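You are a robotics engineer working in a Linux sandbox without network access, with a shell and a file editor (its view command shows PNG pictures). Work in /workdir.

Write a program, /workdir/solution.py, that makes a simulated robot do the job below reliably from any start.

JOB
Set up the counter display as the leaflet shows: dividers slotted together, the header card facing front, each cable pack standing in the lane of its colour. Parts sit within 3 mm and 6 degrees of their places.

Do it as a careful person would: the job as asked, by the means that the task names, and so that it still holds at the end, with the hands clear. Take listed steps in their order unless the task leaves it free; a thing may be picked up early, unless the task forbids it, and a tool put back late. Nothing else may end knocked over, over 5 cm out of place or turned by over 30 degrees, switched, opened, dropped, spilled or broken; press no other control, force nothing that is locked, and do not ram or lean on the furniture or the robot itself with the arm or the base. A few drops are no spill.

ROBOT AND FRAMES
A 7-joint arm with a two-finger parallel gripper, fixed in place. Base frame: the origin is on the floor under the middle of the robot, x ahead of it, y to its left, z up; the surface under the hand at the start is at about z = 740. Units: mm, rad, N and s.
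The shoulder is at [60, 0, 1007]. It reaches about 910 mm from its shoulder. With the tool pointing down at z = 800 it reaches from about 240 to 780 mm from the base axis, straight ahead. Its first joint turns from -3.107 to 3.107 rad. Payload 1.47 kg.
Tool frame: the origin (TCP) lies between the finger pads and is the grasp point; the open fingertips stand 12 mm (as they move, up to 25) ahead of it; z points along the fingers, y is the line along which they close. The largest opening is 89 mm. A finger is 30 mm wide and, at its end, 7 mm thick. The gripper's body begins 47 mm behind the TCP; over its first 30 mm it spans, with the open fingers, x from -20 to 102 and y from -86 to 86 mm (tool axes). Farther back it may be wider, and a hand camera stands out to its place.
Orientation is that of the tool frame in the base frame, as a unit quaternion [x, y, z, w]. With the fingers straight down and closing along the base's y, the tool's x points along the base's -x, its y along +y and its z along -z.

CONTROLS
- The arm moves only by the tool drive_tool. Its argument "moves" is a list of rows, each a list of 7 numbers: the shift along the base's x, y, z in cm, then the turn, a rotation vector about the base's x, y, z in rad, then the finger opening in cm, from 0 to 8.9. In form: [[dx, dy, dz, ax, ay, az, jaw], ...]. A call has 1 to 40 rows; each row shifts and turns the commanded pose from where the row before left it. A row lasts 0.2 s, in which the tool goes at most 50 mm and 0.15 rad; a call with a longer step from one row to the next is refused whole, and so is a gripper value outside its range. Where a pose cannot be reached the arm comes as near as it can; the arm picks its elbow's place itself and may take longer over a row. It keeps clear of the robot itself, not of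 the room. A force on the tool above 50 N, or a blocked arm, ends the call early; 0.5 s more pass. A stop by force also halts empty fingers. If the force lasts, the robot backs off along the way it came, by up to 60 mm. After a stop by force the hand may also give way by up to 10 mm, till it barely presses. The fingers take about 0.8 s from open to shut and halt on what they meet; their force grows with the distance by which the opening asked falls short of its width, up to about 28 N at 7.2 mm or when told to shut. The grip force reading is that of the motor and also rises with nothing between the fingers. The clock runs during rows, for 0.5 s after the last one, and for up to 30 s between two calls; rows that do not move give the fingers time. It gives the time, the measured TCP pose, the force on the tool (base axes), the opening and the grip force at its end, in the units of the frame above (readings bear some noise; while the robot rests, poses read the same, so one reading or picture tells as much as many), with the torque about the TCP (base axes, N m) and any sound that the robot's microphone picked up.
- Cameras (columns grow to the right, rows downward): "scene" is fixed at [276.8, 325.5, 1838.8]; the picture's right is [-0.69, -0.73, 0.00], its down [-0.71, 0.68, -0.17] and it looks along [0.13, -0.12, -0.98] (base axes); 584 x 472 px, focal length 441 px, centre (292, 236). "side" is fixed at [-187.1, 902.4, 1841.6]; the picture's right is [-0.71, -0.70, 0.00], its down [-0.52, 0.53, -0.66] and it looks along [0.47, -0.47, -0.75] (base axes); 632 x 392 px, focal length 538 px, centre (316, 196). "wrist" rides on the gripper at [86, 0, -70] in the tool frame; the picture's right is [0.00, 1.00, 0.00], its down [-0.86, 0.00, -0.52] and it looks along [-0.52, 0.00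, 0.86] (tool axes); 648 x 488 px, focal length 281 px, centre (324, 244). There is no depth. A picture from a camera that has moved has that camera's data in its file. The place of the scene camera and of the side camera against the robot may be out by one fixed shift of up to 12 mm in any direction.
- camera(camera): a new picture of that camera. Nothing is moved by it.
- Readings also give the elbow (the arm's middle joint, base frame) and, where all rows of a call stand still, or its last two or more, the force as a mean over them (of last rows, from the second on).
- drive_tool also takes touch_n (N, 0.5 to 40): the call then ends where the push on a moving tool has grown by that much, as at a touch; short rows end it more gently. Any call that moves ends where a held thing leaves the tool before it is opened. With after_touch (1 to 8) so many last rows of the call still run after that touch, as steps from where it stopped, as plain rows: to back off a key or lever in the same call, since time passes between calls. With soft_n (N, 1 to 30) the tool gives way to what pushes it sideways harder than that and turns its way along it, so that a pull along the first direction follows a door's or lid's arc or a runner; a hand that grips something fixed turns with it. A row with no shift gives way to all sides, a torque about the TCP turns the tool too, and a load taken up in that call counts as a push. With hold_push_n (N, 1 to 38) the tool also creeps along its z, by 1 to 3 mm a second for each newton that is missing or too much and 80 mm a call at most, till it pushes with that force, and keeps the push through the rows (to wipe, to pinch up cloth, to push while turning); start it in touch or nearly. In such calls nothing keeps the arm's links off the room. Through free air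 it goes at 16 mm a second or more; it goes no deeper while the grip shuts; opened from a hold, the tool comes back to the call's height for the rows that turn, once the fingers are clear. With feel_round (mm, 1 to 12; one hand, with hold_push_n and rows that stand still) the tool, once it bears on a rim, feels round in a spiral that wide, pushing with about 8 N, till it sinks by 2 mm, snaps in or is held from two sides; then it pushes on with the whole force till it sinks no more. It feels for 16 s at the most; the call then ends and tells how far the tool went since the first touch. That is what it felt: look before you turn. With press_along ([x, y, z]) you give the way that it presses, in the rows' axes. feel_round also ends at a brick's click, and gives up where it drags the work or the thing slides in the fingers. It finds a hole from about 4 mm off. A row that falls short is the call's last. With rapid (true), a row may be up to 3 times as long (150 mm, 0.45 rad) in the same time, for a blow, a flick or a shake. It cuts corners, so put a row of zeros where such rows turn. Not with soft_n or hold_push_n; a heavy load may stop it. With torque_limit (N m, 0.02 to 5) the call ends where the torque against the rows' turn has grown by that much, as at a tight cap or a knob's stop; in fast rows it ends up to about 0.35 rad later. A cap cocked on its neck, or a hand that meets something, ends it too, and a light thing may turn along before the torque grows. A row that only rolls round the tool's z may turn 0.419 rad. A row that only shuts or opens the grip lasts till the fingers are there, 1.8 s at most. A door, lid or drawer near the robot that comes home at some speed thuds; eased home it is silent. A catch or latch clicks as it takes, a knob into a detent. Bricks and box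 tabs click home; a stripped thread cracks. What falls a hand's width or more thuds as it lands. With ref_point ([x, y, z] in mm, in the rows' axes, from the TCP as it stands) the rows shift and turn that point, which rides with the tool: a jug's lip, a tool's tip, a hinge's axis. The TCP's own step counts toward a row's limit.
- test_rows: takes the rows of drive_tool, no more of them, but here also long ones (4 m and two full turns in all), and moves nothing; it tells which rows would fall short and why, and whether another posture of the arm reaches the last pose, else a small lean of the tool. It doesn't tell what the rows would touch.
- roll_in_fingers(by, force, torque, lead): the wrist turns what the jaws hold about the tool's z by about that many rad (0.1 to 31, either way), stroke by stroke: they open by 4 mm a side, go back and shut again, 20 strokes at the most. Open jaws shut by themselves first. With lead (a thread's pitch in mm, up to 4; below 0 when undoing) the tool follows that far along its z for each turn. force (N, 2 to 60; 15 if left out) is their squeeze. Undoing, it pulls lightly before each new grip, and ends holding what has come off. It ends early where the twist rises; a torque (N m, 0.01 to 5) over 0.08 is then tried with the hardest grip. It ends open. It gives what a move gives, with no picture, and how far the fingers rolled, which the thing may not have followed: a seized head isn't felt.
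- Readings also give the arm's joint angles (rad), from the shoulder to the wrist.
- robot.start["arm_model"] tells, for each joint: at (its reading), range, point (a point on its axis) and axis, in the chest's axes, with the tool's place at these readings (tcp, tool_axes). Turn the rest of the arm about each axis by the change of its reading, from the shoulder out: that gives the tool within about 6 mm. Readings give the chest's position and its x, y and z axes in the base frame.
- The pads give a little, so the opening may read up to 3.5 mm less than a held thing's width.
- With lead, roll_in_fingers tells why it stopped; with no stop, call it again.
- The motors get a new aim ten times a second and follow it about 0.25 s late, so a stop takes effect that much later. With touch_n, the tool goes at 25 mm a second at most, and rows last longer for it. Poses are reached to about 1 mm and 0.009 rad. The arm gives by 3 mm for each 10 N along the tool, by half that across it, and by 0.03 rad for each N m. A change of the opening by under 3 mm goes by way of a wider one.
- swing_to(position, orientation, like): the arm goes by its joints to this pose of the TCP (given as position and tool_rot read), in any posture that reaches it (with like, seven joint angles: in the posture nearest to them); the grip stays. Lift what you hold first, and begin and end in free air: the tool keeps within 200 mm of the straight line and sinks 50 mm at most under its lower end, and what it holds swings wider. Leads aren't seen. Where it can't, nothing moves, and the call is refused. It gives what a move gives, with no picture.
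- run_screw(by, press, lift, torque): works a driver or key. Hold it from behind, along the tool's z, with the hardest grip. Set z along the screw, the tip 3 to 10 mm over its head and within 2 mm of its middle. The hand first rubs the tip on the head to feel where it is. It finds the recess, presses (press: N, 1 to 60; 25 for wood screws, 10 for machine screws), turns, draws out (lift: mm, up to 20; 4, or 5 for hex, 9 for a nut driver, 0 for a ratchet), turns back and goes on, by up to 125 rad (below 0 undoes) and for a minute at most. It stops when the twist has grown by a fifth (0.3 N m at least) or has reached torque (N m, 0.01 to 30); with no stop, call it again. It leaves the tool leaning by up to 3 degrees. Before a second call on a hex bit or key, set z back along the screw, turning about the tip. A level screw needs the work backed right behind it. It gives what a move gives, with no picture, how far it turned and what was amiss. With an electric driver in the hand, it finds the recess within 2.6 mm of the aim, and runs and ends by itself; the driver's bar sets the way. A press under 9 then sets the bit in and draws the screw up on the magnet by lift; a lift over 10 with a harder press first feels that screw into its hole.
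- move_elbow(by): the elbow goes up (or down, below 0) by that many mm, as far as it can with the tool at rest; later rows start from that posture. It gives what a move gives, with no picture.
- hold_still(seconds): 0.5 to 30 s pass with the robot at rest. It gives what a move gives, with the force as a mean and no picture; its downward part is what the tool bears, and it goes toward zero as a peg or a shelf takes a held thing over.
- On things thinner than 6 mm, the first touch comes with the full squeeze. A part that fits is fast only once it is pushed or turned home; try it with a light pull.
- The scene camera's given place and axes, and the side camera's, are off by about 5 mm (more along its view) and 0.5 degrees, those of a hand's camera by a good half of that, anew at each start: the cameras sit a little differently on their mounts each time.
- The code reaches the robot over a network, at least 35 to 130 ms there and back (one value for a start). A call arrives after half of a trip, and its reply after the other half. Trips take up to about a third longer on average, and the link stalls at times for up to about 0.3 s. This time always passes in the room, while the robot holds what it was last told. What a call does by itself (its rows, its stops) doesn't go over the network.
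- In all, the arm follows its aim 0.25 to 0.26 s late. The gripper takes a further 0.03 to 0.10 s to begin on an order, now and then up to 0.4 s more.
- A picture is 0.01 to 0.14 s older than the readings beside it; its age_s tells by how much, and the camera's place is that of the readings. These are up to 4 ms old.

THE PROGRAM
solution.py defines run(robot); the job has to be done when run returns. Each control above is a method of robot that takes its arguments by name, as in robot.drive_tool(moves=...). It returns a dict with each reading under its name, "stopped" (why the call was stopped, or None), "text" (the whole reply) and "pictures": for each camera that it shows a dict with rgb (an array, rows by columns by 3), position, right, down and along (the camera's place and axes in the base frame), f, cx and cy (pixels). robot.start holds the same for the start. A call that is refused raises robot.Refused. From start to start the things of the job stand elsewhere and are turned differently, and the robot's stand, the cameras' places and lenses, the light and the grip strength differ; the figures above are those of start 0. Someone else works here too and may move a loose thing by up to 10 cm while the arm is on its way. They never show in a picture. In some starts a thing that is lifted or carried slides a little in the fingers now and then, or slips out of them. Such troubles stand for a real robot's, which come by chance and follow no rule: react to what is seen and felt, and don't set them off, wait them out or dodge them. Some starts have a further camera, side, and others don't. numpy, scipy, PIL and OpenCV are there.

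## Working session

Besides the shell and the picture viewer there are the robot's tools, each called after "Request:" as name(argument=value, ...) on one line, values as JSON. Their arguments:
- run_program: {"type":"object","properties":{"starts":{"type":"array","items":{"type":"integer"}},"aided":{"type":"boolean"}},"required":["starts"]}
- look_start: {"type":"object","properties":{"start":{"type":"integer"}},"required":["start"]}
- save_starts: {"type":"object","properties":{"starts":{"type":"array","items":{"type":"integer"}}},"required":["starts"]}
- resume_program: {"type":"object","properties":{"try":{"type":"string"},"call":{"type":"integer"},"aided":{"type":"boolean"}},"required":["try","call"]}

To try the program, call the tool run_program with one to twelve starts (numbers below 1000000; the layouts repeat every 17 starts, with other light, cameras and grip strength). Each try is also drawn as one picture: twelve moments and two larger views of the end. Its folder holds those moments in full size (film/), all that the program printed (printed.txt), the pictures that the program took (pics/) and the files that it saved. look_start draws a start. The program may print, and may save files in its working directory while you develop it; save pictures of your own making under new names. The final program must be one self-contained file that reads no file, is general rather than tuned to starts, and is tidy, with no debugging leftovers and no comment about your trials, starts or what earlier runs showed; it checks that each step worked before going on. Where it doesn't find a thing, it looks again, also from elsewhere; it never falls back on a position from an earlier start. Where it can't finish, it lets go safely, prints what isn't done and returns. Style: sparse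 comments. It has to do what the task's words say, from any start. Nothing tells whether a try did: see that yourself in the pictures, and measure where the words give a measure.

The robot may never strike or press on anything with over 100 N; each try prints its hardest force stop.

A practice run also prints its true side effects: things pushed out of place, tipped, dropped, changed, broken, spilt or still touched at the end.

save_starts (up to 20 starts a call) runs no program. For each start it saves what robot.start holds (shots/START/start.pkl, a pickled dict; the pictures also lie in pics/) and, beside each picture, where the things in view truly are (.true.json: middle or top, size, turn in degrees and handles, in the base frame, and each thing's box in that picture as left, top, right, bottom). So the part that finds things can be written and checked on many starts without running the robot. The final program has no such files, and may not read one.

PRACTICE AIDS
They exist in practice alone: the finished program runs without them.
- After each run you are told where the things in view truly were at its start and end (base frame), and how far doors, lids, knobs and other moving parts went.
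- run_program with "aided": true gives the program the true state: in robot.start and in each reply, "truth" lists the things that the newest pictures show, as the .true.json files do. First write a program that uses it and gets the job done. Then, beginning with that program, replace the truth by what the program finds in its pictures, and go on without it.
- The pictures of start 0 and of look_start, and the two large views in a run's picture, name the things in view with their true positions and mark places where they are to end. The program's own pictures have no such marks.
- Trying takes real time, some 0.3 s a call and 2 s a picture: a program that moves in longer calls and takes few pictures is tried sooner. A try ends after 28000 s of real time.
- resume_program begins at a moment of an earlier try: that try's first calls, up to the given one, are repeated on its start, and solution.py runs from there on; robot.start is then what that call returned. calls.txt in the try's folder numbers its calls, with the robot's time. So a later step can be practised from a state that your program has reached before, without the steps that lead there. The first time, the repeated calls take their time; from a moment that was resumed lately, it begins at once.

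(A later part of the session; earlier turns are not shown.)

```bash
cd /workdir; grep -E '^[0-9]|cable pack' /tmp/a.txt | sed -e 's/\[48.0, 30.0, 102.0\]//; s/ 0 \[740.0, 842.0\]//; s/cable pack//; s/, 791.0//' | cut -c1-50 | tr -d '\n' | sed -e 's/\.0//g' | sed -E 's/ +/ /g; s/([0-9]+ \[[-0-9.]+, [-0-9.]+, [0-9.]+\] \[)/\n\1/g'
```

```text
0 [436.2, 75.5, 1017.2] ['scene', 'wrist', 'side'] red [317, 21] -164 red [353, -83] -96 yellow [404, 91] -85 yellow [511, -160] -63 blue [429, -54] -71 blue [330, 174] -80 orange [511, 29] -105 orange [283, 94] -
981 [405.4, 223.3, 1048.1] ['scene', 'wrist', 'side' red [499, -78] -85 red [345, -191] -87 yellow [384, -15] -63 yellow [397, -254] -93 blue [290, -105] -98 blue [481, -2] -75 orange [505, -146] -130 orange [292, -34] -
952 [439.7, 303, 1003.5] ['scene', 'wrist', 'side' red [447, -12] -97 red [364, -17] -44 yellow [406, 59] -79 yellow [467, -122] -75 blue [307, -187] -51 blue [483, 88] -86 orange [505, -30] -89 orange [294, -32] -
723 [80.2, 351.4, 1044.9] ['scene', 'wrist', 'side'] red [389, 274] -42 red [317, 184] -54 yellow [224, 290] -50 yellow [458, 121] -47 blue [399, 67] -27 blue [396, 401] -56 orange [467, 255] -58 orange [343, 235] -
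564 [388, 252, 1075.1] ['scene', 'wrist', 'side' red [425, 342] 52 red [431, 168] -47 yellow [369, 294] -4 yellow [581, 162] -12 blue [489, 80] 103 blue [454, 432] 170 orange [550, 287] -57 orange [301, 231] -
415 [404.5, 103.6, 1058] ['scene', 'wrist', 'side' red [471, 298] -25 red [389, 196] -29 yellow [370, 310] -71 yellow [611, 204] -61 blue [548, 142] 153 blue [431, 401] -66 orange [561, 286] -19 orange [262, 281] -
466 [-12.4, 370.2, 996.8] ['scene', 'wrist', 'side'] red [431, 346] -55 red [510, 278] -29 yellow [293, 339] -39 yellow [583, 239] -38 blue [575, 148] -133 blue [525, 415] -72 orange [595, 308] -40 orange [422, 251] -
267 [455.4, 83.1, 1000.1] ['scene', 'wrist', 'side'] red [520, -164] -105 red [318, -162] -97 yellow [379, -75] -11 yellow [530, -304] -76 blue [304, -289] 36 blue [516, -67] -80 orange [430, -197] -39 orange [289, -80] -
858 [460.2, -49.4, 1024.7] ['scene', 'wrist', 'side' red [394, -106] -63 red [334, -184] -118 yellow [325, 14] -71 yellow [452, -226] -58 blue [396, -311] 76 blue [432, -30] -128 orange [506, -104] -85 orange [298, -52] 
1719 [416.2, 144.1, 995.2] ['scene', 'wrist', 'side'] red [485, -165] 7 red [380, -159] -80 yellow [418, -79] -57 yellow [526, -345] -77 blue [283, -230] 100 blue [519, -79] 125 orange [515, -262] -91 orange [304, -107] -
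7010 [460, -50.3, 1047.5] ['scene', 'wrist', 'side red [500, 279] -43 red [420, 73] -73 yellow [355, 227] -74 yellow [575, 111] -54 blue [542, 31] -139 blue [410, 284] -28 orange [550, 196] -96 orange [437, 191] -
3811 [200.7, 348.3, 1067.2] ['scene', 'wrist', 'side red [554, 36] -101 red [483, -54] -83 yellow [472, 103] -77 yellow [554, -108] -96 blue [456, -122] -73 blue [558, 99] 6 orange [620, 39] -85 orange [497, 21] -
7612 [461.5, 36.5, 1051.7] ['scene', 'wrist', 'side' red [330, 272] -24 red [432, 275] -40 yellow [353, 424] -23 yellow [546, 118] -47 blue [455, 119] -31 blue [417, 357] -28 orange [539, 254] -18 orange [365, 194] -
5013 [454.7, -280, 1018.1] ['scene', 'wrist', 'sid red [433, -97] -110 red [344, -124] -97 yellow [385, 1] -89 yellow [504, -265] -59 blue [327, -224] -50 blue [445, 10] 21 orange [518, -126] -95 orange [290, -53] -
7514 [276.2, 298.1, 1014.2] ['scene', 'wrist', 'side red [527, 15] -101 red [380, -75] -75 yellow [335, 42] -121 yellow [404, -187] -58 blue [293, -158] -56 blue [443, 67] -161 orange [451, -95] -93 orange [316, -30] -
8715 [346.4, 137.2, 1029.6] ['scene', 'wrist', 'side red [467, 267] -36 red [430, 159] -36 yellow [371, 299] -39 yellow [554, 242] -102 blue [533, 85] -62 blue [400, 354] -44 orange [507, 358] 140 orange [359, 190] -
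4916 [225.5, 296, 1083] ['scene', 'wrist', 'side red [541, 316] -43 red [406, 254] 162 yellow [279, 288] -58 yellow [573, 176] -49 blue [520, 108] -34 blue [425, 359] -158 orange [608, 264] 89 orange [334, 212] -51
```

```bash
cd /workdir; cat > solution.py <<'E'
import numpy as np
from scipy.spatial.transform import Rotation as Rot

CAM_P = np.array([86.0, 0, -70])
CAM_R = np.array([[0, 1, 0], [-0.8554, 0, -0.518], [-0.518, 0, 0.8554]]).T

class Arm:
    def __init__(s, robot):
        s.r = robot
        s.last = robot.start
        s.p = np.array(robot.start['position'], float)
        s.R = Rot.from_quat(robot.start['tool_rot'])
        s.jaw = 89.
    def go(s, p, R=None, jaw=None, **kw):
        R = s.R if R is None else R
        s.jaw = s.jaw if jaw is None else jaw
        d = np.array(p, float) - s.p
        w = (R * s.R.inv()).as_rotvec()
        n = int(max(1, np.ceil(np.linalg.norm(d) / 40), np.ceil(np.linalg.norm(w) / .13)))
        rows = [[*(d / n / 10), *(w / n), s.jaw / 10]] * n
        s.last = s.r.drive_tool(moves=[[float(v) for v in r] for r in rows], **kw)
        s.p, s.R = np.array(p, float), R
        print(np.round(p), s.last['position'], s.last['stopped'], list(s.last['pictures']), s.last['joint angles'])
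        return s.last
    def cam(s, c, yaw, pitch):
        # camera at c, heading yaw, pitch below horizon
        a = np.array([np.cos(yaw) * np.cos(pitch), np.sin(yaw) * np.cos(pitch), -np.sin(pitch)])
        r = np.array([-np.sin(yaw), np.cos(yaw), 0])
        d = np.cross(a, r)
        R = Rot.from_matrix(np.array([r, d, a]).T @ CAM_R.T)
        s.go(np.array(c) - R.apply(CAM_P), R)

def run(robot):
    a = Arm(robot)
    D = np.radians
    a.cam([500, 380, 1100], D(0), D(35))
    print(a.last['text'])
    robot.camera(camera='wrist')
    for y in (500, 390, 270):
        a.cam([640, y, 1080], D(-6), D(35))
        robot.camera(camera='wrist')
    for y in (270, 390, 500):
        a.cam([610, y, 980], D(-6), D(30))
        robot.camera(camera='wrist')
    a.cam([400, 530, 1000], D(0), D(59))
    robot.camera(camera='wrist')
    a.cam([340, 530, 900], D(0), D(45))
    robot.camera(camera='wrist')
    a.cam([340, 258, 930], D(-7), D(59))
    robot.camera(camera='wrist')
    a.cam([420, 258, 950], D(-7), D(80))
    robot.camera(camera='wrist')
    a.cam([280, 258, 900], D(-7), D(45))
    robot.camera(camera='wrist')
    a.cam([280, 258, 1050], D(-7), D(59))
    a.cam([280, -50, 1020], D(0), D(59))
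    robot.camera(camera='wrist')
E
```

```text
(no output)
```

Request:
run_program(starts=[2], aided=true)

```text
start 2: the program ran to its end; ended at 27 s after 27 calls; force stops 0; side effects: none; picture: runs/003_start2/film.png
truly, at the start (base frame, mm): display stand middle [444.0, 258.0, 769.0], turned -97.0 degrees; long divider middle [510.0, 530.0, 770.0], turned -90.0 degrees; short divider middle [460.0, 590.0, 770.0], turned -90.0 degrees; short divider middle [460.0, 470.0, 770.0], turned -90.0 degrees; short divider middle [560.0, 530.0, 770.0], turned -90.0 degrees; header card middle [579.0, -50.0, 831.0], turned -90.0 degrees; red cable pack middle [447.0, -12.0, 791.0], turned -97.0 degrees; red cable pack middle [364.0, -17.0, 791.0], turned -44.0 degrees; yellow cable pack middle [406.0, 59.0, 791.0], turned -79.0 degrees; yellow cable pack middle [467.0, -122.0, 791.0], turned -75.0 degrees; blue cable pack middle [307.0, -187.0, 791.0], turned -51.0 degrees; blue cable pack middle [483.0, 88.0, 791.0], turned -86.0 degrees; orange cable pack middle [505.0, -30.0, 791.0], turned -89.0 degrees; orange cable pack middle [294.0, -32.0, 791.0], turned -72.0 degrees; leaflet middle [839.0, 374.0, 873.0], turned -96.0 degrees
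truly, at the end (base frame, mm): display stand middle [444.0, 258.0, 769.0], turned -97.0 degrees; long divider middle [510.0, 530.0, 770.0], turned -90.0 degrees; short divider middle [460.0, 590.0, 770.0], turned -90.0 degrees; short divider middle [460.0, 470.0, 770.0], turned -90.0 degrees; short divider middle [560.0, 530.0, 770.0], turned -90.0 degrees; header card middle [579.0, -50.0, 831.0], turned -90.0 degrees; red cable pack middle [447.0, -12.0, 791.0], turned -97.0 degrees; red cable pack middle [364.0, -17.0, 791.0], turned -44.0 degrees; yellow cable pack middle [406.0, 59.0, 791.0], turned -79.0 degrees; yellow cable pack middle [467.0, -122.0, 791.0], turned -75.0 degrees; blue cable pack middle [307.0, -187.0, 791.0], turned -51.0 degrees; blue cable pack middle [483.0, 88.0, 791.0], turned -86.0 degrees; orange cable pack middle [505.0, -30.0, 791.0], turned -89.0 degrees; orange cable pack middle [294.0, -32.0, 791.0], turned -72.0 degrees
[ 607.  380. 1071.] [608.5, 380.4, 1070.4] None [] [0.639, 0.417, 0.063, 1.316, -0.316, 1.105, -2.347]
clock: 1.6
position: [608.5, 380.4, 1070.4]
tool_rot: [0.002, 0.979, 0.0, 0.204]
contact_force: [-0.7, 0.3, -0.1]
wrist_torque: [-0.01, -0.01, 0.01]
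grip_width: 88.9
grip_force: 0.1
joint angles: [0.639, 0.417, 0.063, 1.316, -0.316, 1.105, -2.347]
elbow: [189.1, 103.4, 1253.5]
joints allow a turn about the tool's z of: [5.934, -0.698]
chest position: [-0.1, 0.1, 1006.8]
chest axes: [[1.0, 0.0, 0.0], [0.0, 1.0, 0.0], [0.0, 0.0, 1.0]]
[ 746.  489. 1051.] [669.7, 428.0, 1059.9] None [] [0.696, 0.984, 0.01, 0.407, -0.288, 1.442, -2.403]
[ 746.  379. 1051.] [670.0, 318.1, 1060.0] None [] [0.572, 0.482, -0.035, 1.257, -0.239, 1.068, -2.473]
[ 746.  259. 1051.] [669.2, 196.8, 1061.7] None [] [0.401, 0.264, -0.049, 1.574, -0.183, 0.929, -2.658]
[718. 259. 960.] [640.8, 194.9, 971.6] None [] [0.433, 0.197, -0.073, 1.958, -0.36, 0.552, -2.463]
[718. 379. 960.] [639.5, 315.7, 969.2] None [] [0.628, 0.379, -0.073, 1.695, -0.41, 0.698, -2.258]
[718. 489. 960.] [639.6, 426.1, 968.1] None [] [0.744, 0.627, -0.031, 1.306, -0.428, 0.888, -2.154]
[486. 530. 930.] [408.2, 466.8, 938.8] None [] [0.771, 0.391, 0.183, 1.621, -0.061, 1.117, -2.227]
[440. 530. 853.] [362.7, 467.7, 862.4] None [] [0.923, 0.326, 0.138, 1.981, -0.367, 0.728, -1.883]
[425. 248. 860.] [348.2, 184.6, 870.8] None [] [0.663, -0.295, -0.105, 2.644, -0.017, 0.778, -2.501]
[474. 251. 854.] [396.2, 189.5, 864.6] None [] [0.634, 0.103, -0.236, 2.211, 0.244, 1.157, -2.808]
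[379. 246. 853.] [301.5, 183.8, 863.9] None [] [0.644, -0.557, 0.094, 2.925, -0.197, 0.6, -2.194]
[365. 248. 980.] [288.6, 186.4, 988.9] None [] [0.744, -0.642, -0.059, 2.545, -0.019, 1.227, -2.374]
[366. -50. 950.] [287.5, -111.4, 958.1] None [] [0.609, -1.187, -0.787, 2.641, -0.688, 1.55, -2.934]
```

```bash
cd /workdir; ls runs/003_start2 runs/003_start2/pics; cat runs/003_start2/calls.txt | cut -c1-200
```

```text
runs/003_start2:
calls.txt
film
film.png
pics
printed.txt
solution.py

runs/003_start2/pics:
000_scene.json
000_scene.png
000_side.json
000_side.png
000_wrist.json
000_wrist.png
002_wrist.json
002_wrist.png
004_wrist.json
004_wrist.png
007_wrist.json
007_wrist.png
009_wrist.json
009_wrist.png
011_wrist.json
011_wrist.png
013_wrist.json
013_wrist.png
016_wrist.json
016_wrist.png
018_wrist.json
018_wrist.png
020_wrist.json
020_wrist.png
023_wrist.json
023_wrist.png
025_wrist.json
025_wrist.png
027_wrist.json
027_wrist.png
031_wrist.json
031_wrist.png
1 1.6 s drive_tool
2 1.8 s camera
3 3.4 s drive_tool
4 3.6 s camera
5 5.2 s drive_tool
6 5.3 s camera
7 6.8 s drive_tool
8 6.9 s camera
9 8.2 s drive_tool
10 8.3 s camera
11 9.6 s drive_tool
12 9.7 s camera
13 11.0 s drive_tool
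14 11.2 s camera
15 13.0 s drive_tool
16 13.2 s camera
17 14.7 s drive_tool
18 14.8 s camera
19 17.8 s drive_tool
20 18.1 s camera
21 20.2 s drive_tool
22 20.3 s camera
23 22.1 s drive_tool
24 22.4 s camera
25 24.6 s drive_tool
26 26.8 s drive_tool
27 27.0 s camera
```

```bash
cd /workdir; cat > mont.py <<'E'
import sys
from PIL import Image
def mont(files,out,cols=2,scale=1.0):
    ims=[Image.open(f).convert('RGB') if isinstance(f,str) else Image.fromarray(f) for f in files]
    ims=[i.resize((int(i.width*scale),int(i.height*scale)),Image.LANCZOS) for i in ims]
    w=max(i.width for i in ims);h=max(i.height for i in ims)
    W=Image.new('RGB',(w*cols,h*((len(ims)+cols-1)//cols)))
    for k,i in enumerate(ims): W.paste(i,((k%cols)*w,(k//cols)*h))
    W.save(out)
if __name__=='__main__':
    mont(sys.argv[4:],sys.argv[1],int(sys.argv[2]),float(sys.argv[3]))
E
cd runs/003_start2/pics; python3 /workdir/mont.py /tmp/m.png 2 1.4 004_wrist.png 009_wrist.png 011_wrist.png 016_wrist.png
```

```text
(no output)
```

View /tmp/m.png

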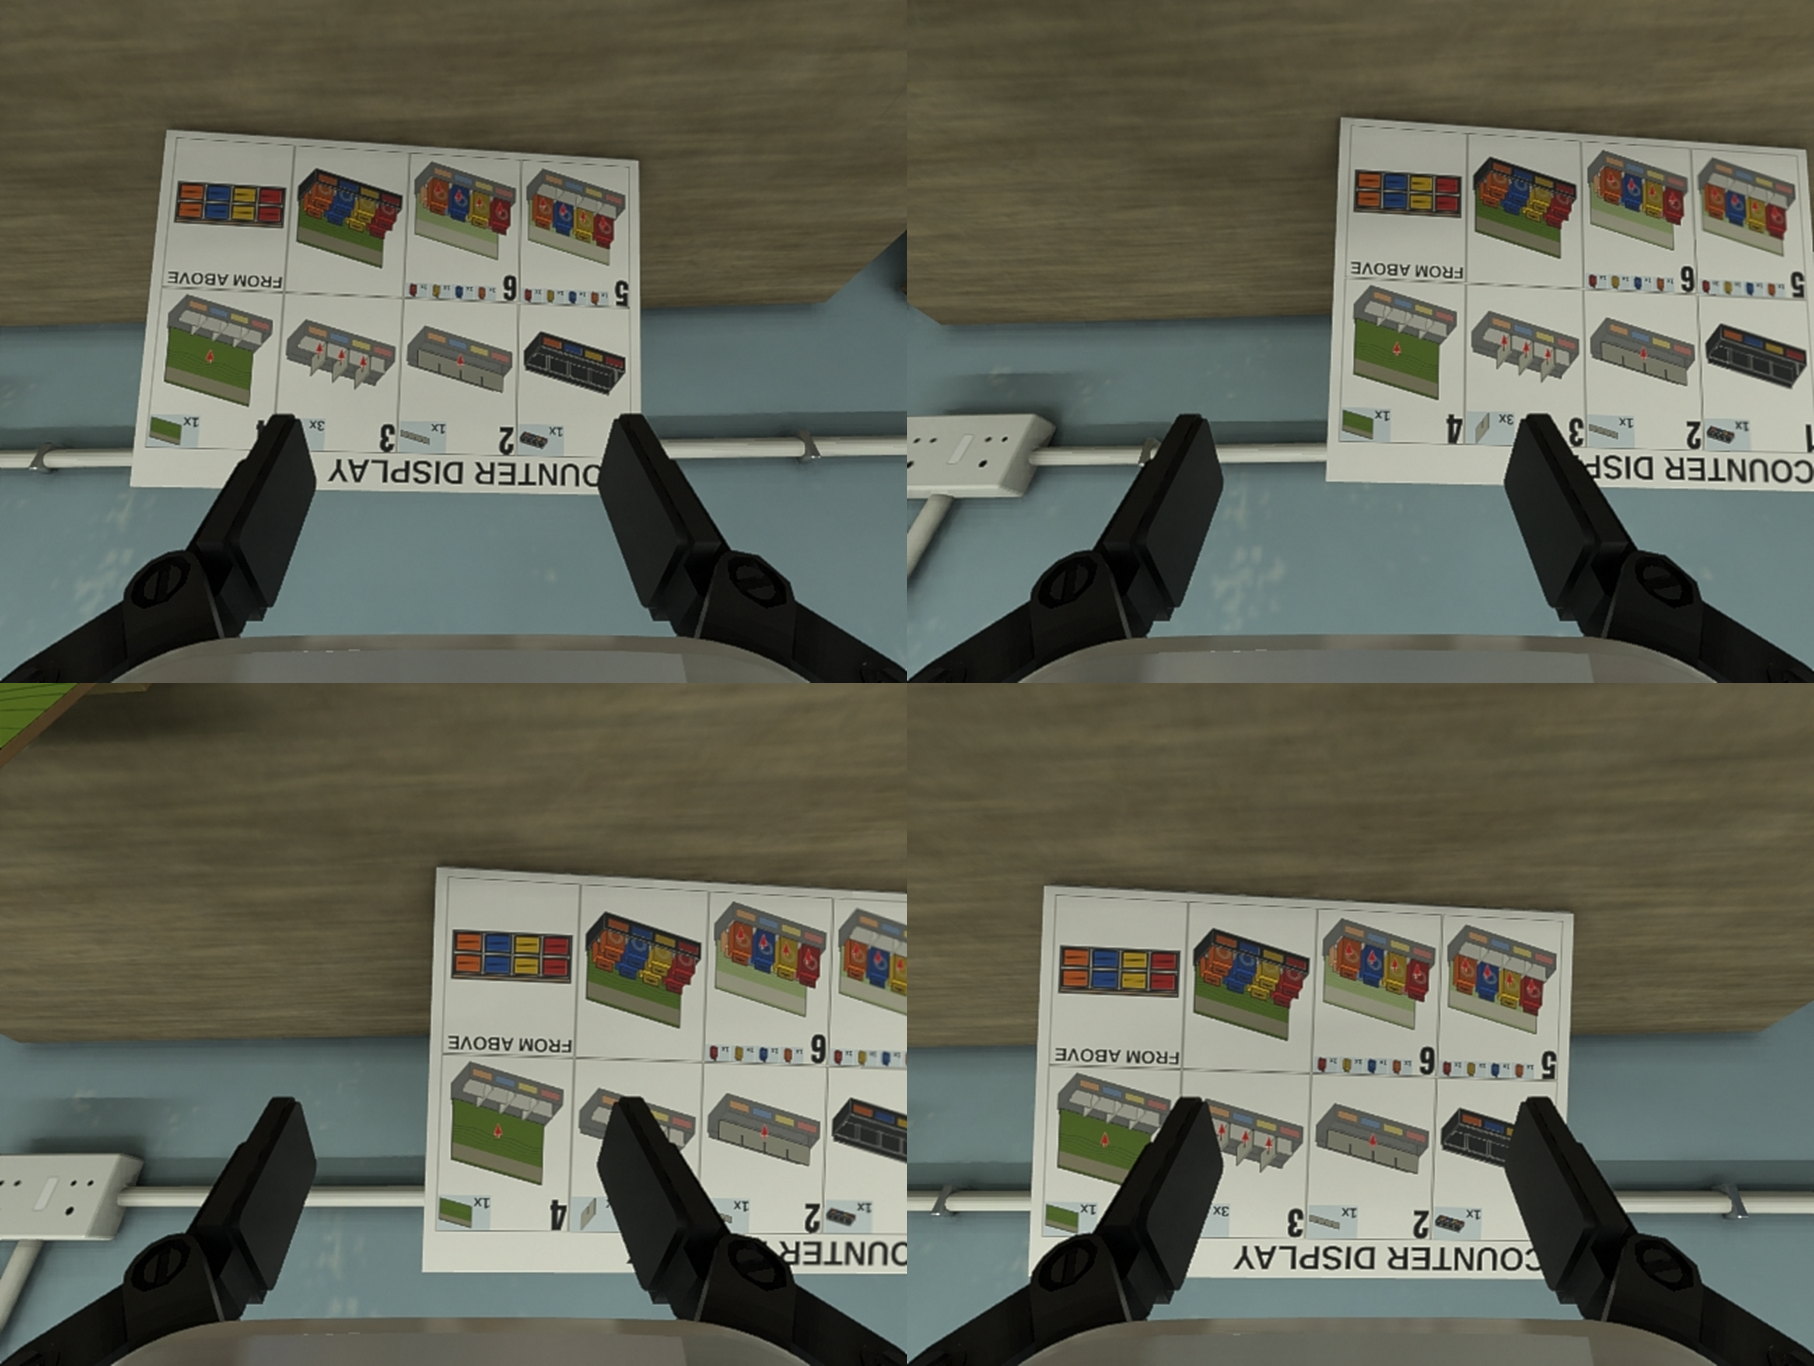

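```bash
cd /workdir/runs/003_start2/pics; python3 - <<'E'
from PIL import Image
a=Image.open('016_wrist.png').crop((90,140,490,430)).rotate(180).resize((1600,1160),Image.LANCZOS); a.save('/tmp/l.png')
E
python3 /workdir/mont.py /tmp/m.png 2 1.4 018_wrist.png 020_wrist.png 025_wrist.png 031_wrist.png
```

```text
(no output)
```

View /tmp/l.png

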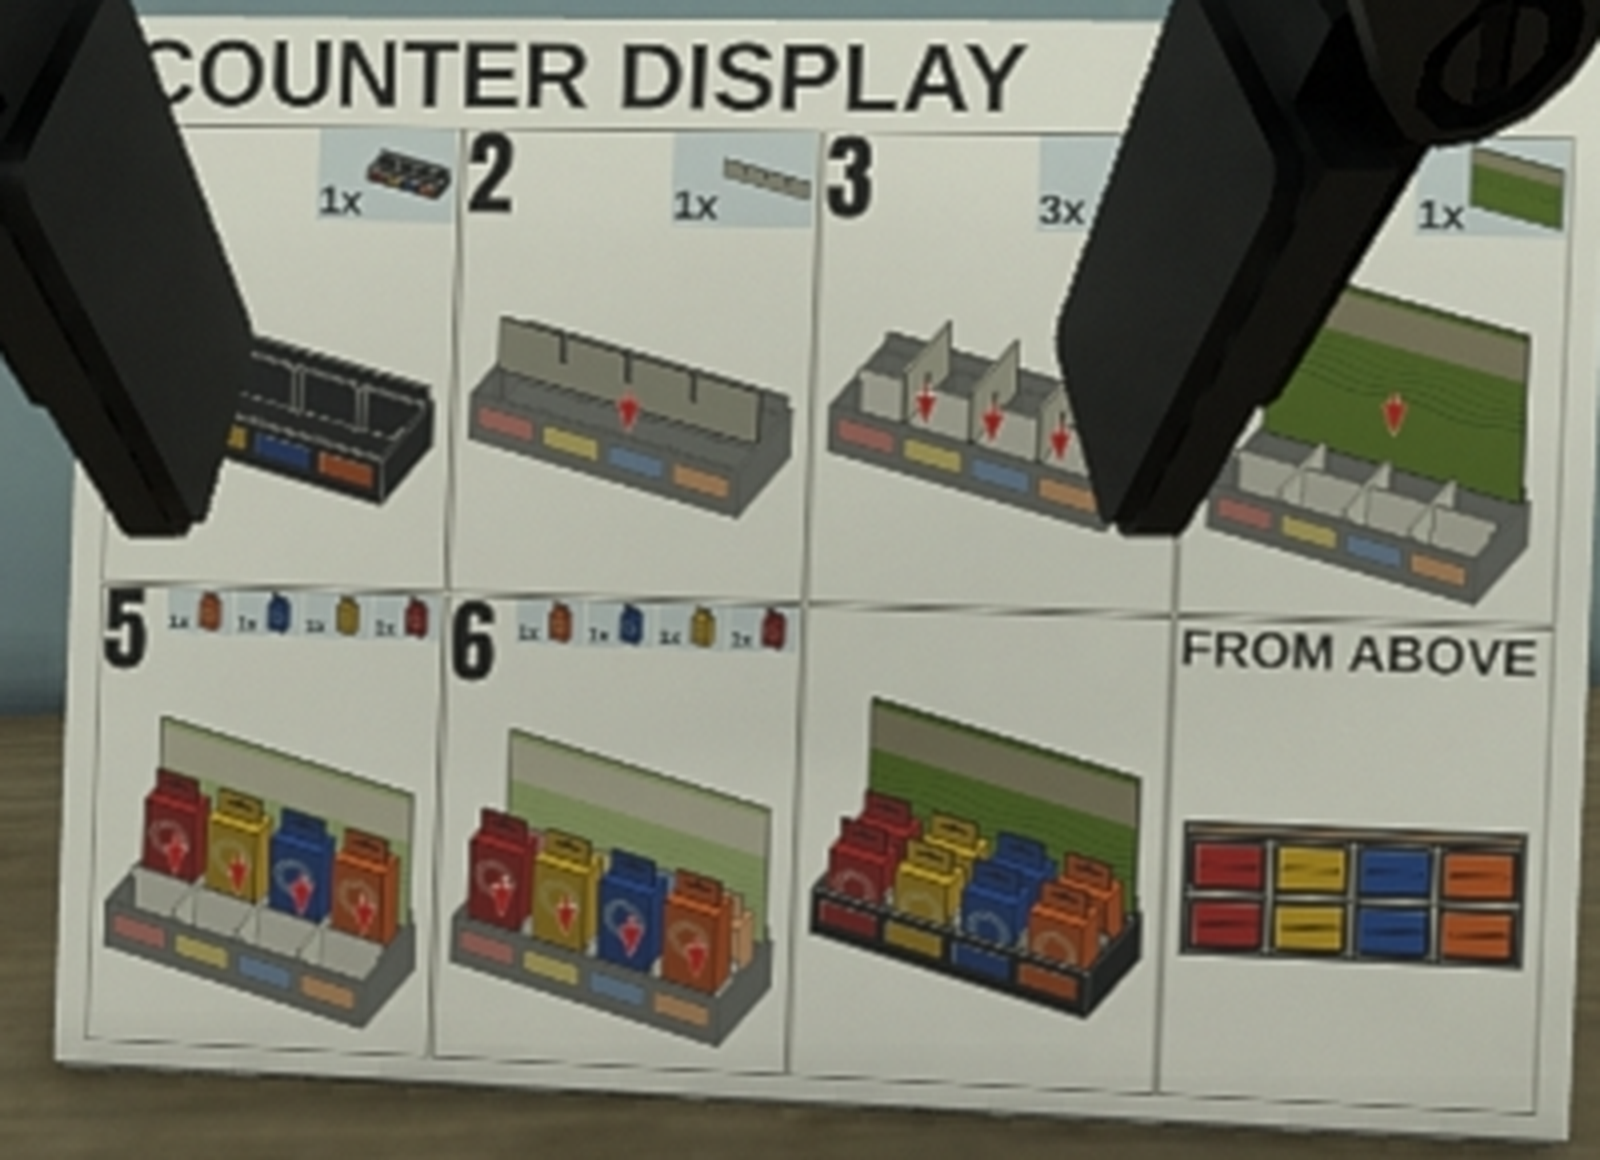

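View /tmp/m.png

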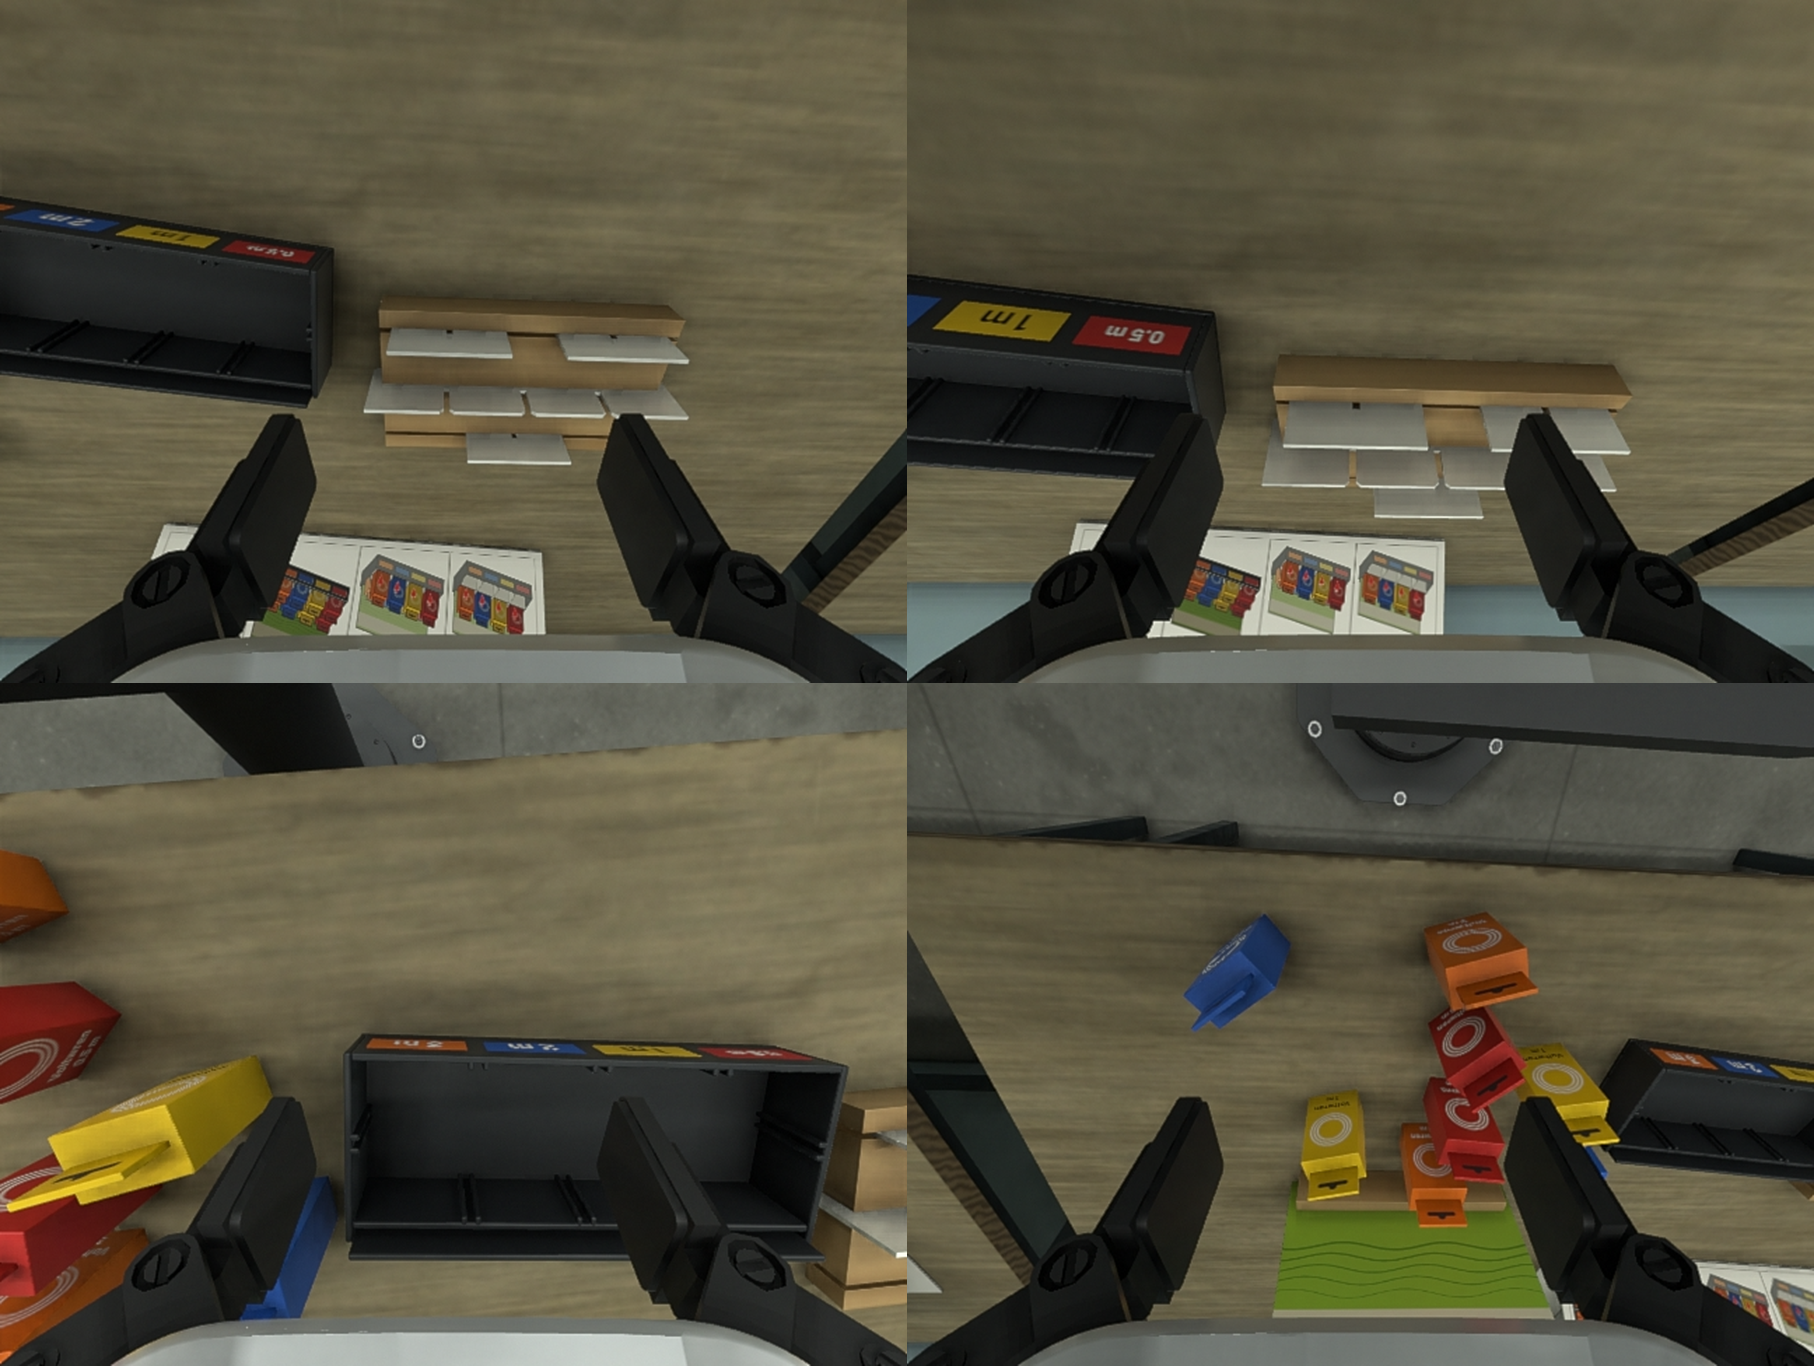

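```bash
cd /workdir; mkdir -p dev; cat > dev/xlib.py <<'E'
import numpy as np, pickle
from scipy.spatial.transform import Rotation as Rot
D = np.radians
CAM_P = np.array([86.0, 0, -70])
CAM_R = np.array([[0, 1, 0], [-0.8554, 0, -0.518], [-0.518, 0, 0.8554]]).T
def tool_R(head, tilt=0., roll=0.):
    return Rot.from_euler('z', head) * Rot.from_euler('y', -tilt) * Rot.from_euler('x', np.pi + roll)
def wrap(a): return (a + np.pi) % (2 * np.pi) - np.pi
class Arm:
    def __init__(s, robot):
        s.r = robot; s.last = robot.start; s.jaw = 89.; s.log = []
    @property
    def p(s): return np.array(s.last['position'], float)
    @property
    def R(s): return Rot.from_quat(s.last['tool_rot'])
    def rows(s, rows, **kw):
        s.last = s.r.drive_tool(moves=[[float(v) for v in r] for r in rows], **kw)
        return s.last
    def go(s, p, R=None, jaw=None, quiet=False, **kw):
        R = s.R if R is None else R
        s.jaw = s.jaw if jaw is None else jaw
        p = np.array(p, float)
        R0 = s.R
        h0 = np.arctan2(*R0.apply([0, 1, 0])[1::-1]); h1 = np.arctan2(*R.apply([0, 1, 0])[1::-1])
        az0 = np.arctan2(s.p[1], s.p[0] - 60); az1 = np.arctan2(p[1], p[0] - 60)
        dh = wrap(h1 - h0)
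        j7 = s.last['joint angles'][6] + (az1 - az0) - dh
        if j7 > np.pi: dh += 2 * np.pi
        if j7 < -np.pi: dh -= 2 * np.pi
        w = (R0.inv() * Rot.from_euler('z', -dh) * R).as_rotvec()
        d = p - s.p
        n = int(max(1, np.ceil(np.linalg.norm(d) / 40), np.ceil((abs(dh) + np.linalg.norm(w)) / .14)))
        Rs = [Rot.from_euler('z', dh * k / n) * R0 * Rot.from_rotvec(w * k / n) for k in range(n + 1)]
        rows = [[*(d / n / 10), *(Rs[k + 1] * Rs[k].inv()).as_rotvec(), s.jaw / 10] for k in range(n)]
        for k in range(0, n, 40): s.rows(rows[k:k + 40], **kw)
        if not quiet: print(np.round(p, 1), 'err', np.round(s.p - p, 1), np.round((s.R * R.inv()).as_rotvec(), 4), s.last['stopped'], s.last['joint angles'], s.last['contact_force'], s.last['grip_width'])
        return s.last
    def look(s, target, head, pitch, dist, jaw=None):
        # camera on the side 'head' of the target, 'pitch' from the vertical
        R = tool_R(head, D(31.2) - pitch)
        c = np.array(target, float) - dist * R.apply(CAM_R[:, 2])
        s.go(c - R.apply(CAM_P), R, jaw)
        return s.pic()
    def pic(s, cam='wrist'):
        r = s.r.camera(camera=cam)
        s.log.append(r)
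        return r
    def save(s):
        pickle.dump(s.log, open('log.pkl', 'wb'))
E
cat > dev/e2.py <<'E'
def run(robot):
    a = Arm(robot)
    for k in range(3):
        r = a.rows([[0,0,0,0,0,0,8.9]]); print(r['position'], r['tool_rot'])
    for k in range(6):
        r = a.rows([[0.03,0,0,0,0,0.002,8.9]]); print(r['position'], r['tool_rot'])
    for k in range(6):
        r = a.rows([[-0.03,0,0,0,0,-0.002,8.9]]); print(r['position'], r['tool_rot'])
    r = robot.test_rows(moves=[[50,0,0,0,0,0,8.9]]); print(r)
    r = robot.test_rows(moves=[[0,0,0,0,0,2,8.9]]); print(r)
    r = robot.test_rows(moves=[[0,0,0,0,0,-2,8.9]]); print(r)
    r = a.pic(); print({k: v for k, v in r.items() if k not in ('pictures',)}); print({k: v for k, v in r['pictures']['wrist'].items() if k != 'rgb'})
    c = np.array([308, 522, 780.]); yaw = D(-151)
    ex = np.array([np.cos(yaw), np.sin(yaw), 0]); ey = np.array([-np.sin(yaw), np.cos(yaw), 0])
    F = yaw - np.pi / 2
    a.look(c, F, D(0), 260)
    a.look(c, F, D(35), 220)
    for u in (-80, 0, 80):
        a.look(c + u * ex, F, D(0), 150)
        a.look(c + u * ex, F, D(35), 135)
    a.look(c, F - np.pi/2, D(30), 260)
    a.look(c + 90 * ex, F - np.pi/2, D(0), 150)
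    a.look(c + 100 * ex, F - np.pi/2, D(35), 135)
    a.look(c - 100 * ex, F - np.pi/2, D(35), 135)
    a.look(c, F - np.pi, D(30), 260)
    for u in (-80, 80):
        a.look(c + u * ex, F - np.pi, D(35), 135)
    a.look(c, F - np.pi, D(50), 260)
    a.go([400, 300, 1100])
    a.look([450, 250, 790], D(45), D(35), 330)
    a.look([450, 250, 790], D(-45), D(35), 300)
    a.look([450, 250, 790], D(-125), D(35), 300)
    a.save()
E
cat dev/xlib.py dev/e2.py > solution.py
```

```text
(no output)
```

Request:
run_program(starts=[4], aided=true)

```text
start 4: the program ran to its end; ended at 58 s after 58 calls; force stops 0; side effects: none; picture: runs/004_start4/film.png
truly, at the start (base frame, mm): display stand middle [308.0, 522.0, 769.0], turned -151.0 degrees; long divider middle [127.0, 735.0, 770.0], turned -45.0 degrees; short divider middle [50.0, 742.0, 770.0], turned -45.0 degrees; short divider middle [134.0, 658.0, 770.0], turned -45.0 degrees; short divider middle [163.0, 771.0, 770.0], turned -45.0 degrees; header card middle [586.0, 374.0, 831.0], turned -45.0 degrees; red cable pack middle [425.0, 342.0, 791.0], turned 52.0 degrees; red cable pack middle [431.0, 168.0, 791.0], turned -47.0 degrees; yellow cable pack middle [369.0, 294.0, 791.0], turned -4.0 degrees; yellow cable pack middle [581.0, 162.0, 791.0], turned -12.0 degrees; blue cable pack middle [489.0, 80.0, 791.0], turned 103.0 degrees; blue cable pack middle [454.0, 432.0, 791.0], turned 170.0 degrees; orange cable pack middle [550.0, 287.0, 791.0], turned -57.0 degrees; orange cable pack middle [301.0, 231.0, 791.0], turned -41.0 degrees
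truly, at the end (base frame, mm): display stand middle [308.0, 522.0, 769.0], turned -151.0 degrees; long divider middle [127.0, 735.0, 770.0], turned -45.0 degrees; short divider middle [50.0, 742.0, 770.0], turned -45.0 degrees; short divider middle [134.0, 658.0, 770.0], turned -45.0 degrees; short divider middle [163.0, 771.0, 770.0], turned -45.0 degrees; header card middle [586.0, 374.0, 831.0], turned -45.0 degrees; red cable pack middle [425.0, 342.0, 791.0], turned 52.0 degrees; red cable pack middle [431.0, 168.0, 791.0], turned -47.0 degrees; yellow cable pack middle [369.0, 294.0, 791.0], turned -4.0 degrees; yellow cable pack middle [581.0, 162.0, 791.0], turned -12.0 degrees; blue cable pack middle [489.0, 80.0, 791.0], turned 103.0 degrees; blue cable pack middle [454.0, 432.0, 791.0], turned 170.0 degrees; orange cable pack middle [550.0, 287.0, 791.0], turned -57.0 degrees; orange cable pack middle [301.0, 231.0, 791.0], turned -41.0 degrees
47, 0.578, 0.684, -1.649] [1.0, 0.1, -0.6] 88.7
[384.3 549.4 826.4] err [-1.9 -0.8  0.5] [ 0.0037 -0.0009  0.0004] None [1.1, 0.737, -0.059, 1.386, -0.017, 1.052, -1.014] [-0.5, -0.2, -0.2] 88.7
[326.1 489.4 825.6] err [-1.4 -0.6 -0.3] [-0.0002  0.0007  0.0018] None [0.672, 0.396, 0.3, 2.075, 0.742, 0.574, -1.752] [-0.2, 0.4, -0.4] 88.7
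[314.3 510.6 826.4] err [2.1 1.2 0.1] [ 0.0014  0.0028 -0.0042] None [1.143, 0.527, -0.023, 1.733, -0.051, 0.922, -0.918] [0.8, -0.4, -0.4] 88.7
[256.1 450.6 825.6] err [-0.8 -1.5 -1. ] [ 0.0014 -0.0053  0.003 ] None [0.702, 0.208, 0.358, 2.342, 0.93, 0.489, -1.852] [0.1, -1.0, 0.1] 88.7
[244.3 471.8 826.4] err [-1.   0.5  1.4] [-0.0004  0.0039  0.0002] None [1.11, 0.337, 0.113, 2.025, -0.113, 0.829, -0.782] [-0.3, 0.4, 0.4] 88.7
[347.8 544.  933.4] err [ 1.3  1.7 -1.6] [-0.0028  0.0058 -0.0031] None [1.203, 0.529, -0.155, 1.429, 0.077, 1.176, 0.538] [-0.1, -0.2, -0.4] 88.7
[196.7 460.3 825.6] err [-2.  -1.1 -1.1] [ 0.0045 -0.0029  0.0072] None [1.696, 0.157, -0.347, 2.416, -1.079, 0.4, 1.827] [-0.5, 0.2, 0.2] 88.7
[209.1 467.2 826.4] err [-0.   0.4  2.6] [-0.0047 -0.0035 -0.0024] None [1.382, 0.293, -0.14, 2.084, 0.108, 0.82, 0.668] [-0.2, 0.5, 0.4] 88.7
[384.1 564.2 826.4] err [ 3.9 -0.9  1.3] [-0.0024  0.0033 -0.0026] None [1.121, 0.831, -0.138, 1.22, 0.147, 1.162, 0.459] [0.1, 0.4, 0.3] 88.7
[330.  482.2 933.4] err [-2.6 -0.8 -1. ] [0.0016 0.0015 0.0013] None [1.494, 0.339, -0.487, 1.747, 0.155, 1.107, 2.025] [0.5, 0.6, -0.4] 88.7
[371.7 572.2 826.4] err [ 0.   1.7 -0. ] [-0.003 -0.002  0.003] None [1.332, 0.787, -0.391, 1.37, 0.384, 1.023, 1.911] [0.3, 0.3, 0.3] 88.7
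[231.7 494.6 826.4] err [ 2.3 -1.7  1.9] [-0.0023 -0.0047  0.0012] None [1.618, 0.361, -0.419, 2.049, 0.284, 0.737, 2.079] [0.4, -0.1, 0.5] 88.7
[354.2 438.7 908.6] err [-1.5  1.9 -2.7] [ 0.0006  0.0053 -0.0026] None [1.3, 0.208, -0.442, 2.033, 0.531, 0.873, 1.606] [-0.3, -0.4, 0.2] 88.7
[ 400.  300. 1100.] err [-2.6 -1.4  0.3] [ 0.0017 -0.001  -0.0003] None [1.234, -0.161, -0.618, 1.841, 0.241, 1.4, 1.653] [0.1, -0.8, -0.2] 88.7
[519.9 319.9 996.2] err [2.5 1.3 0.8] [-0.0009  0.0004 -0.0032] None [1.021, 0.405, -0.522, 1.468, 0.183, 1.389, -0.293] [0.6, 0.4, -0.4] 88.7
[507.7 192.3 971.6] err [ 1.  -0.8 -0.2] [-0.0038  0.0045  0.0052] None [1.133, 0.113, -0.789, 1.925, 0.152, 1.173, 1.065] [0.1, 0.2, -0.4] 88.7
[403.2 183.1 971.6] err [-0.8  1.  -0.2] [-0.     -0.006   0.0057] None [1.038, -0.372, -0.51, 2.367, -0.18, 1.042, 2.817] [0.4, -0.7, -0.7] 88.7
```

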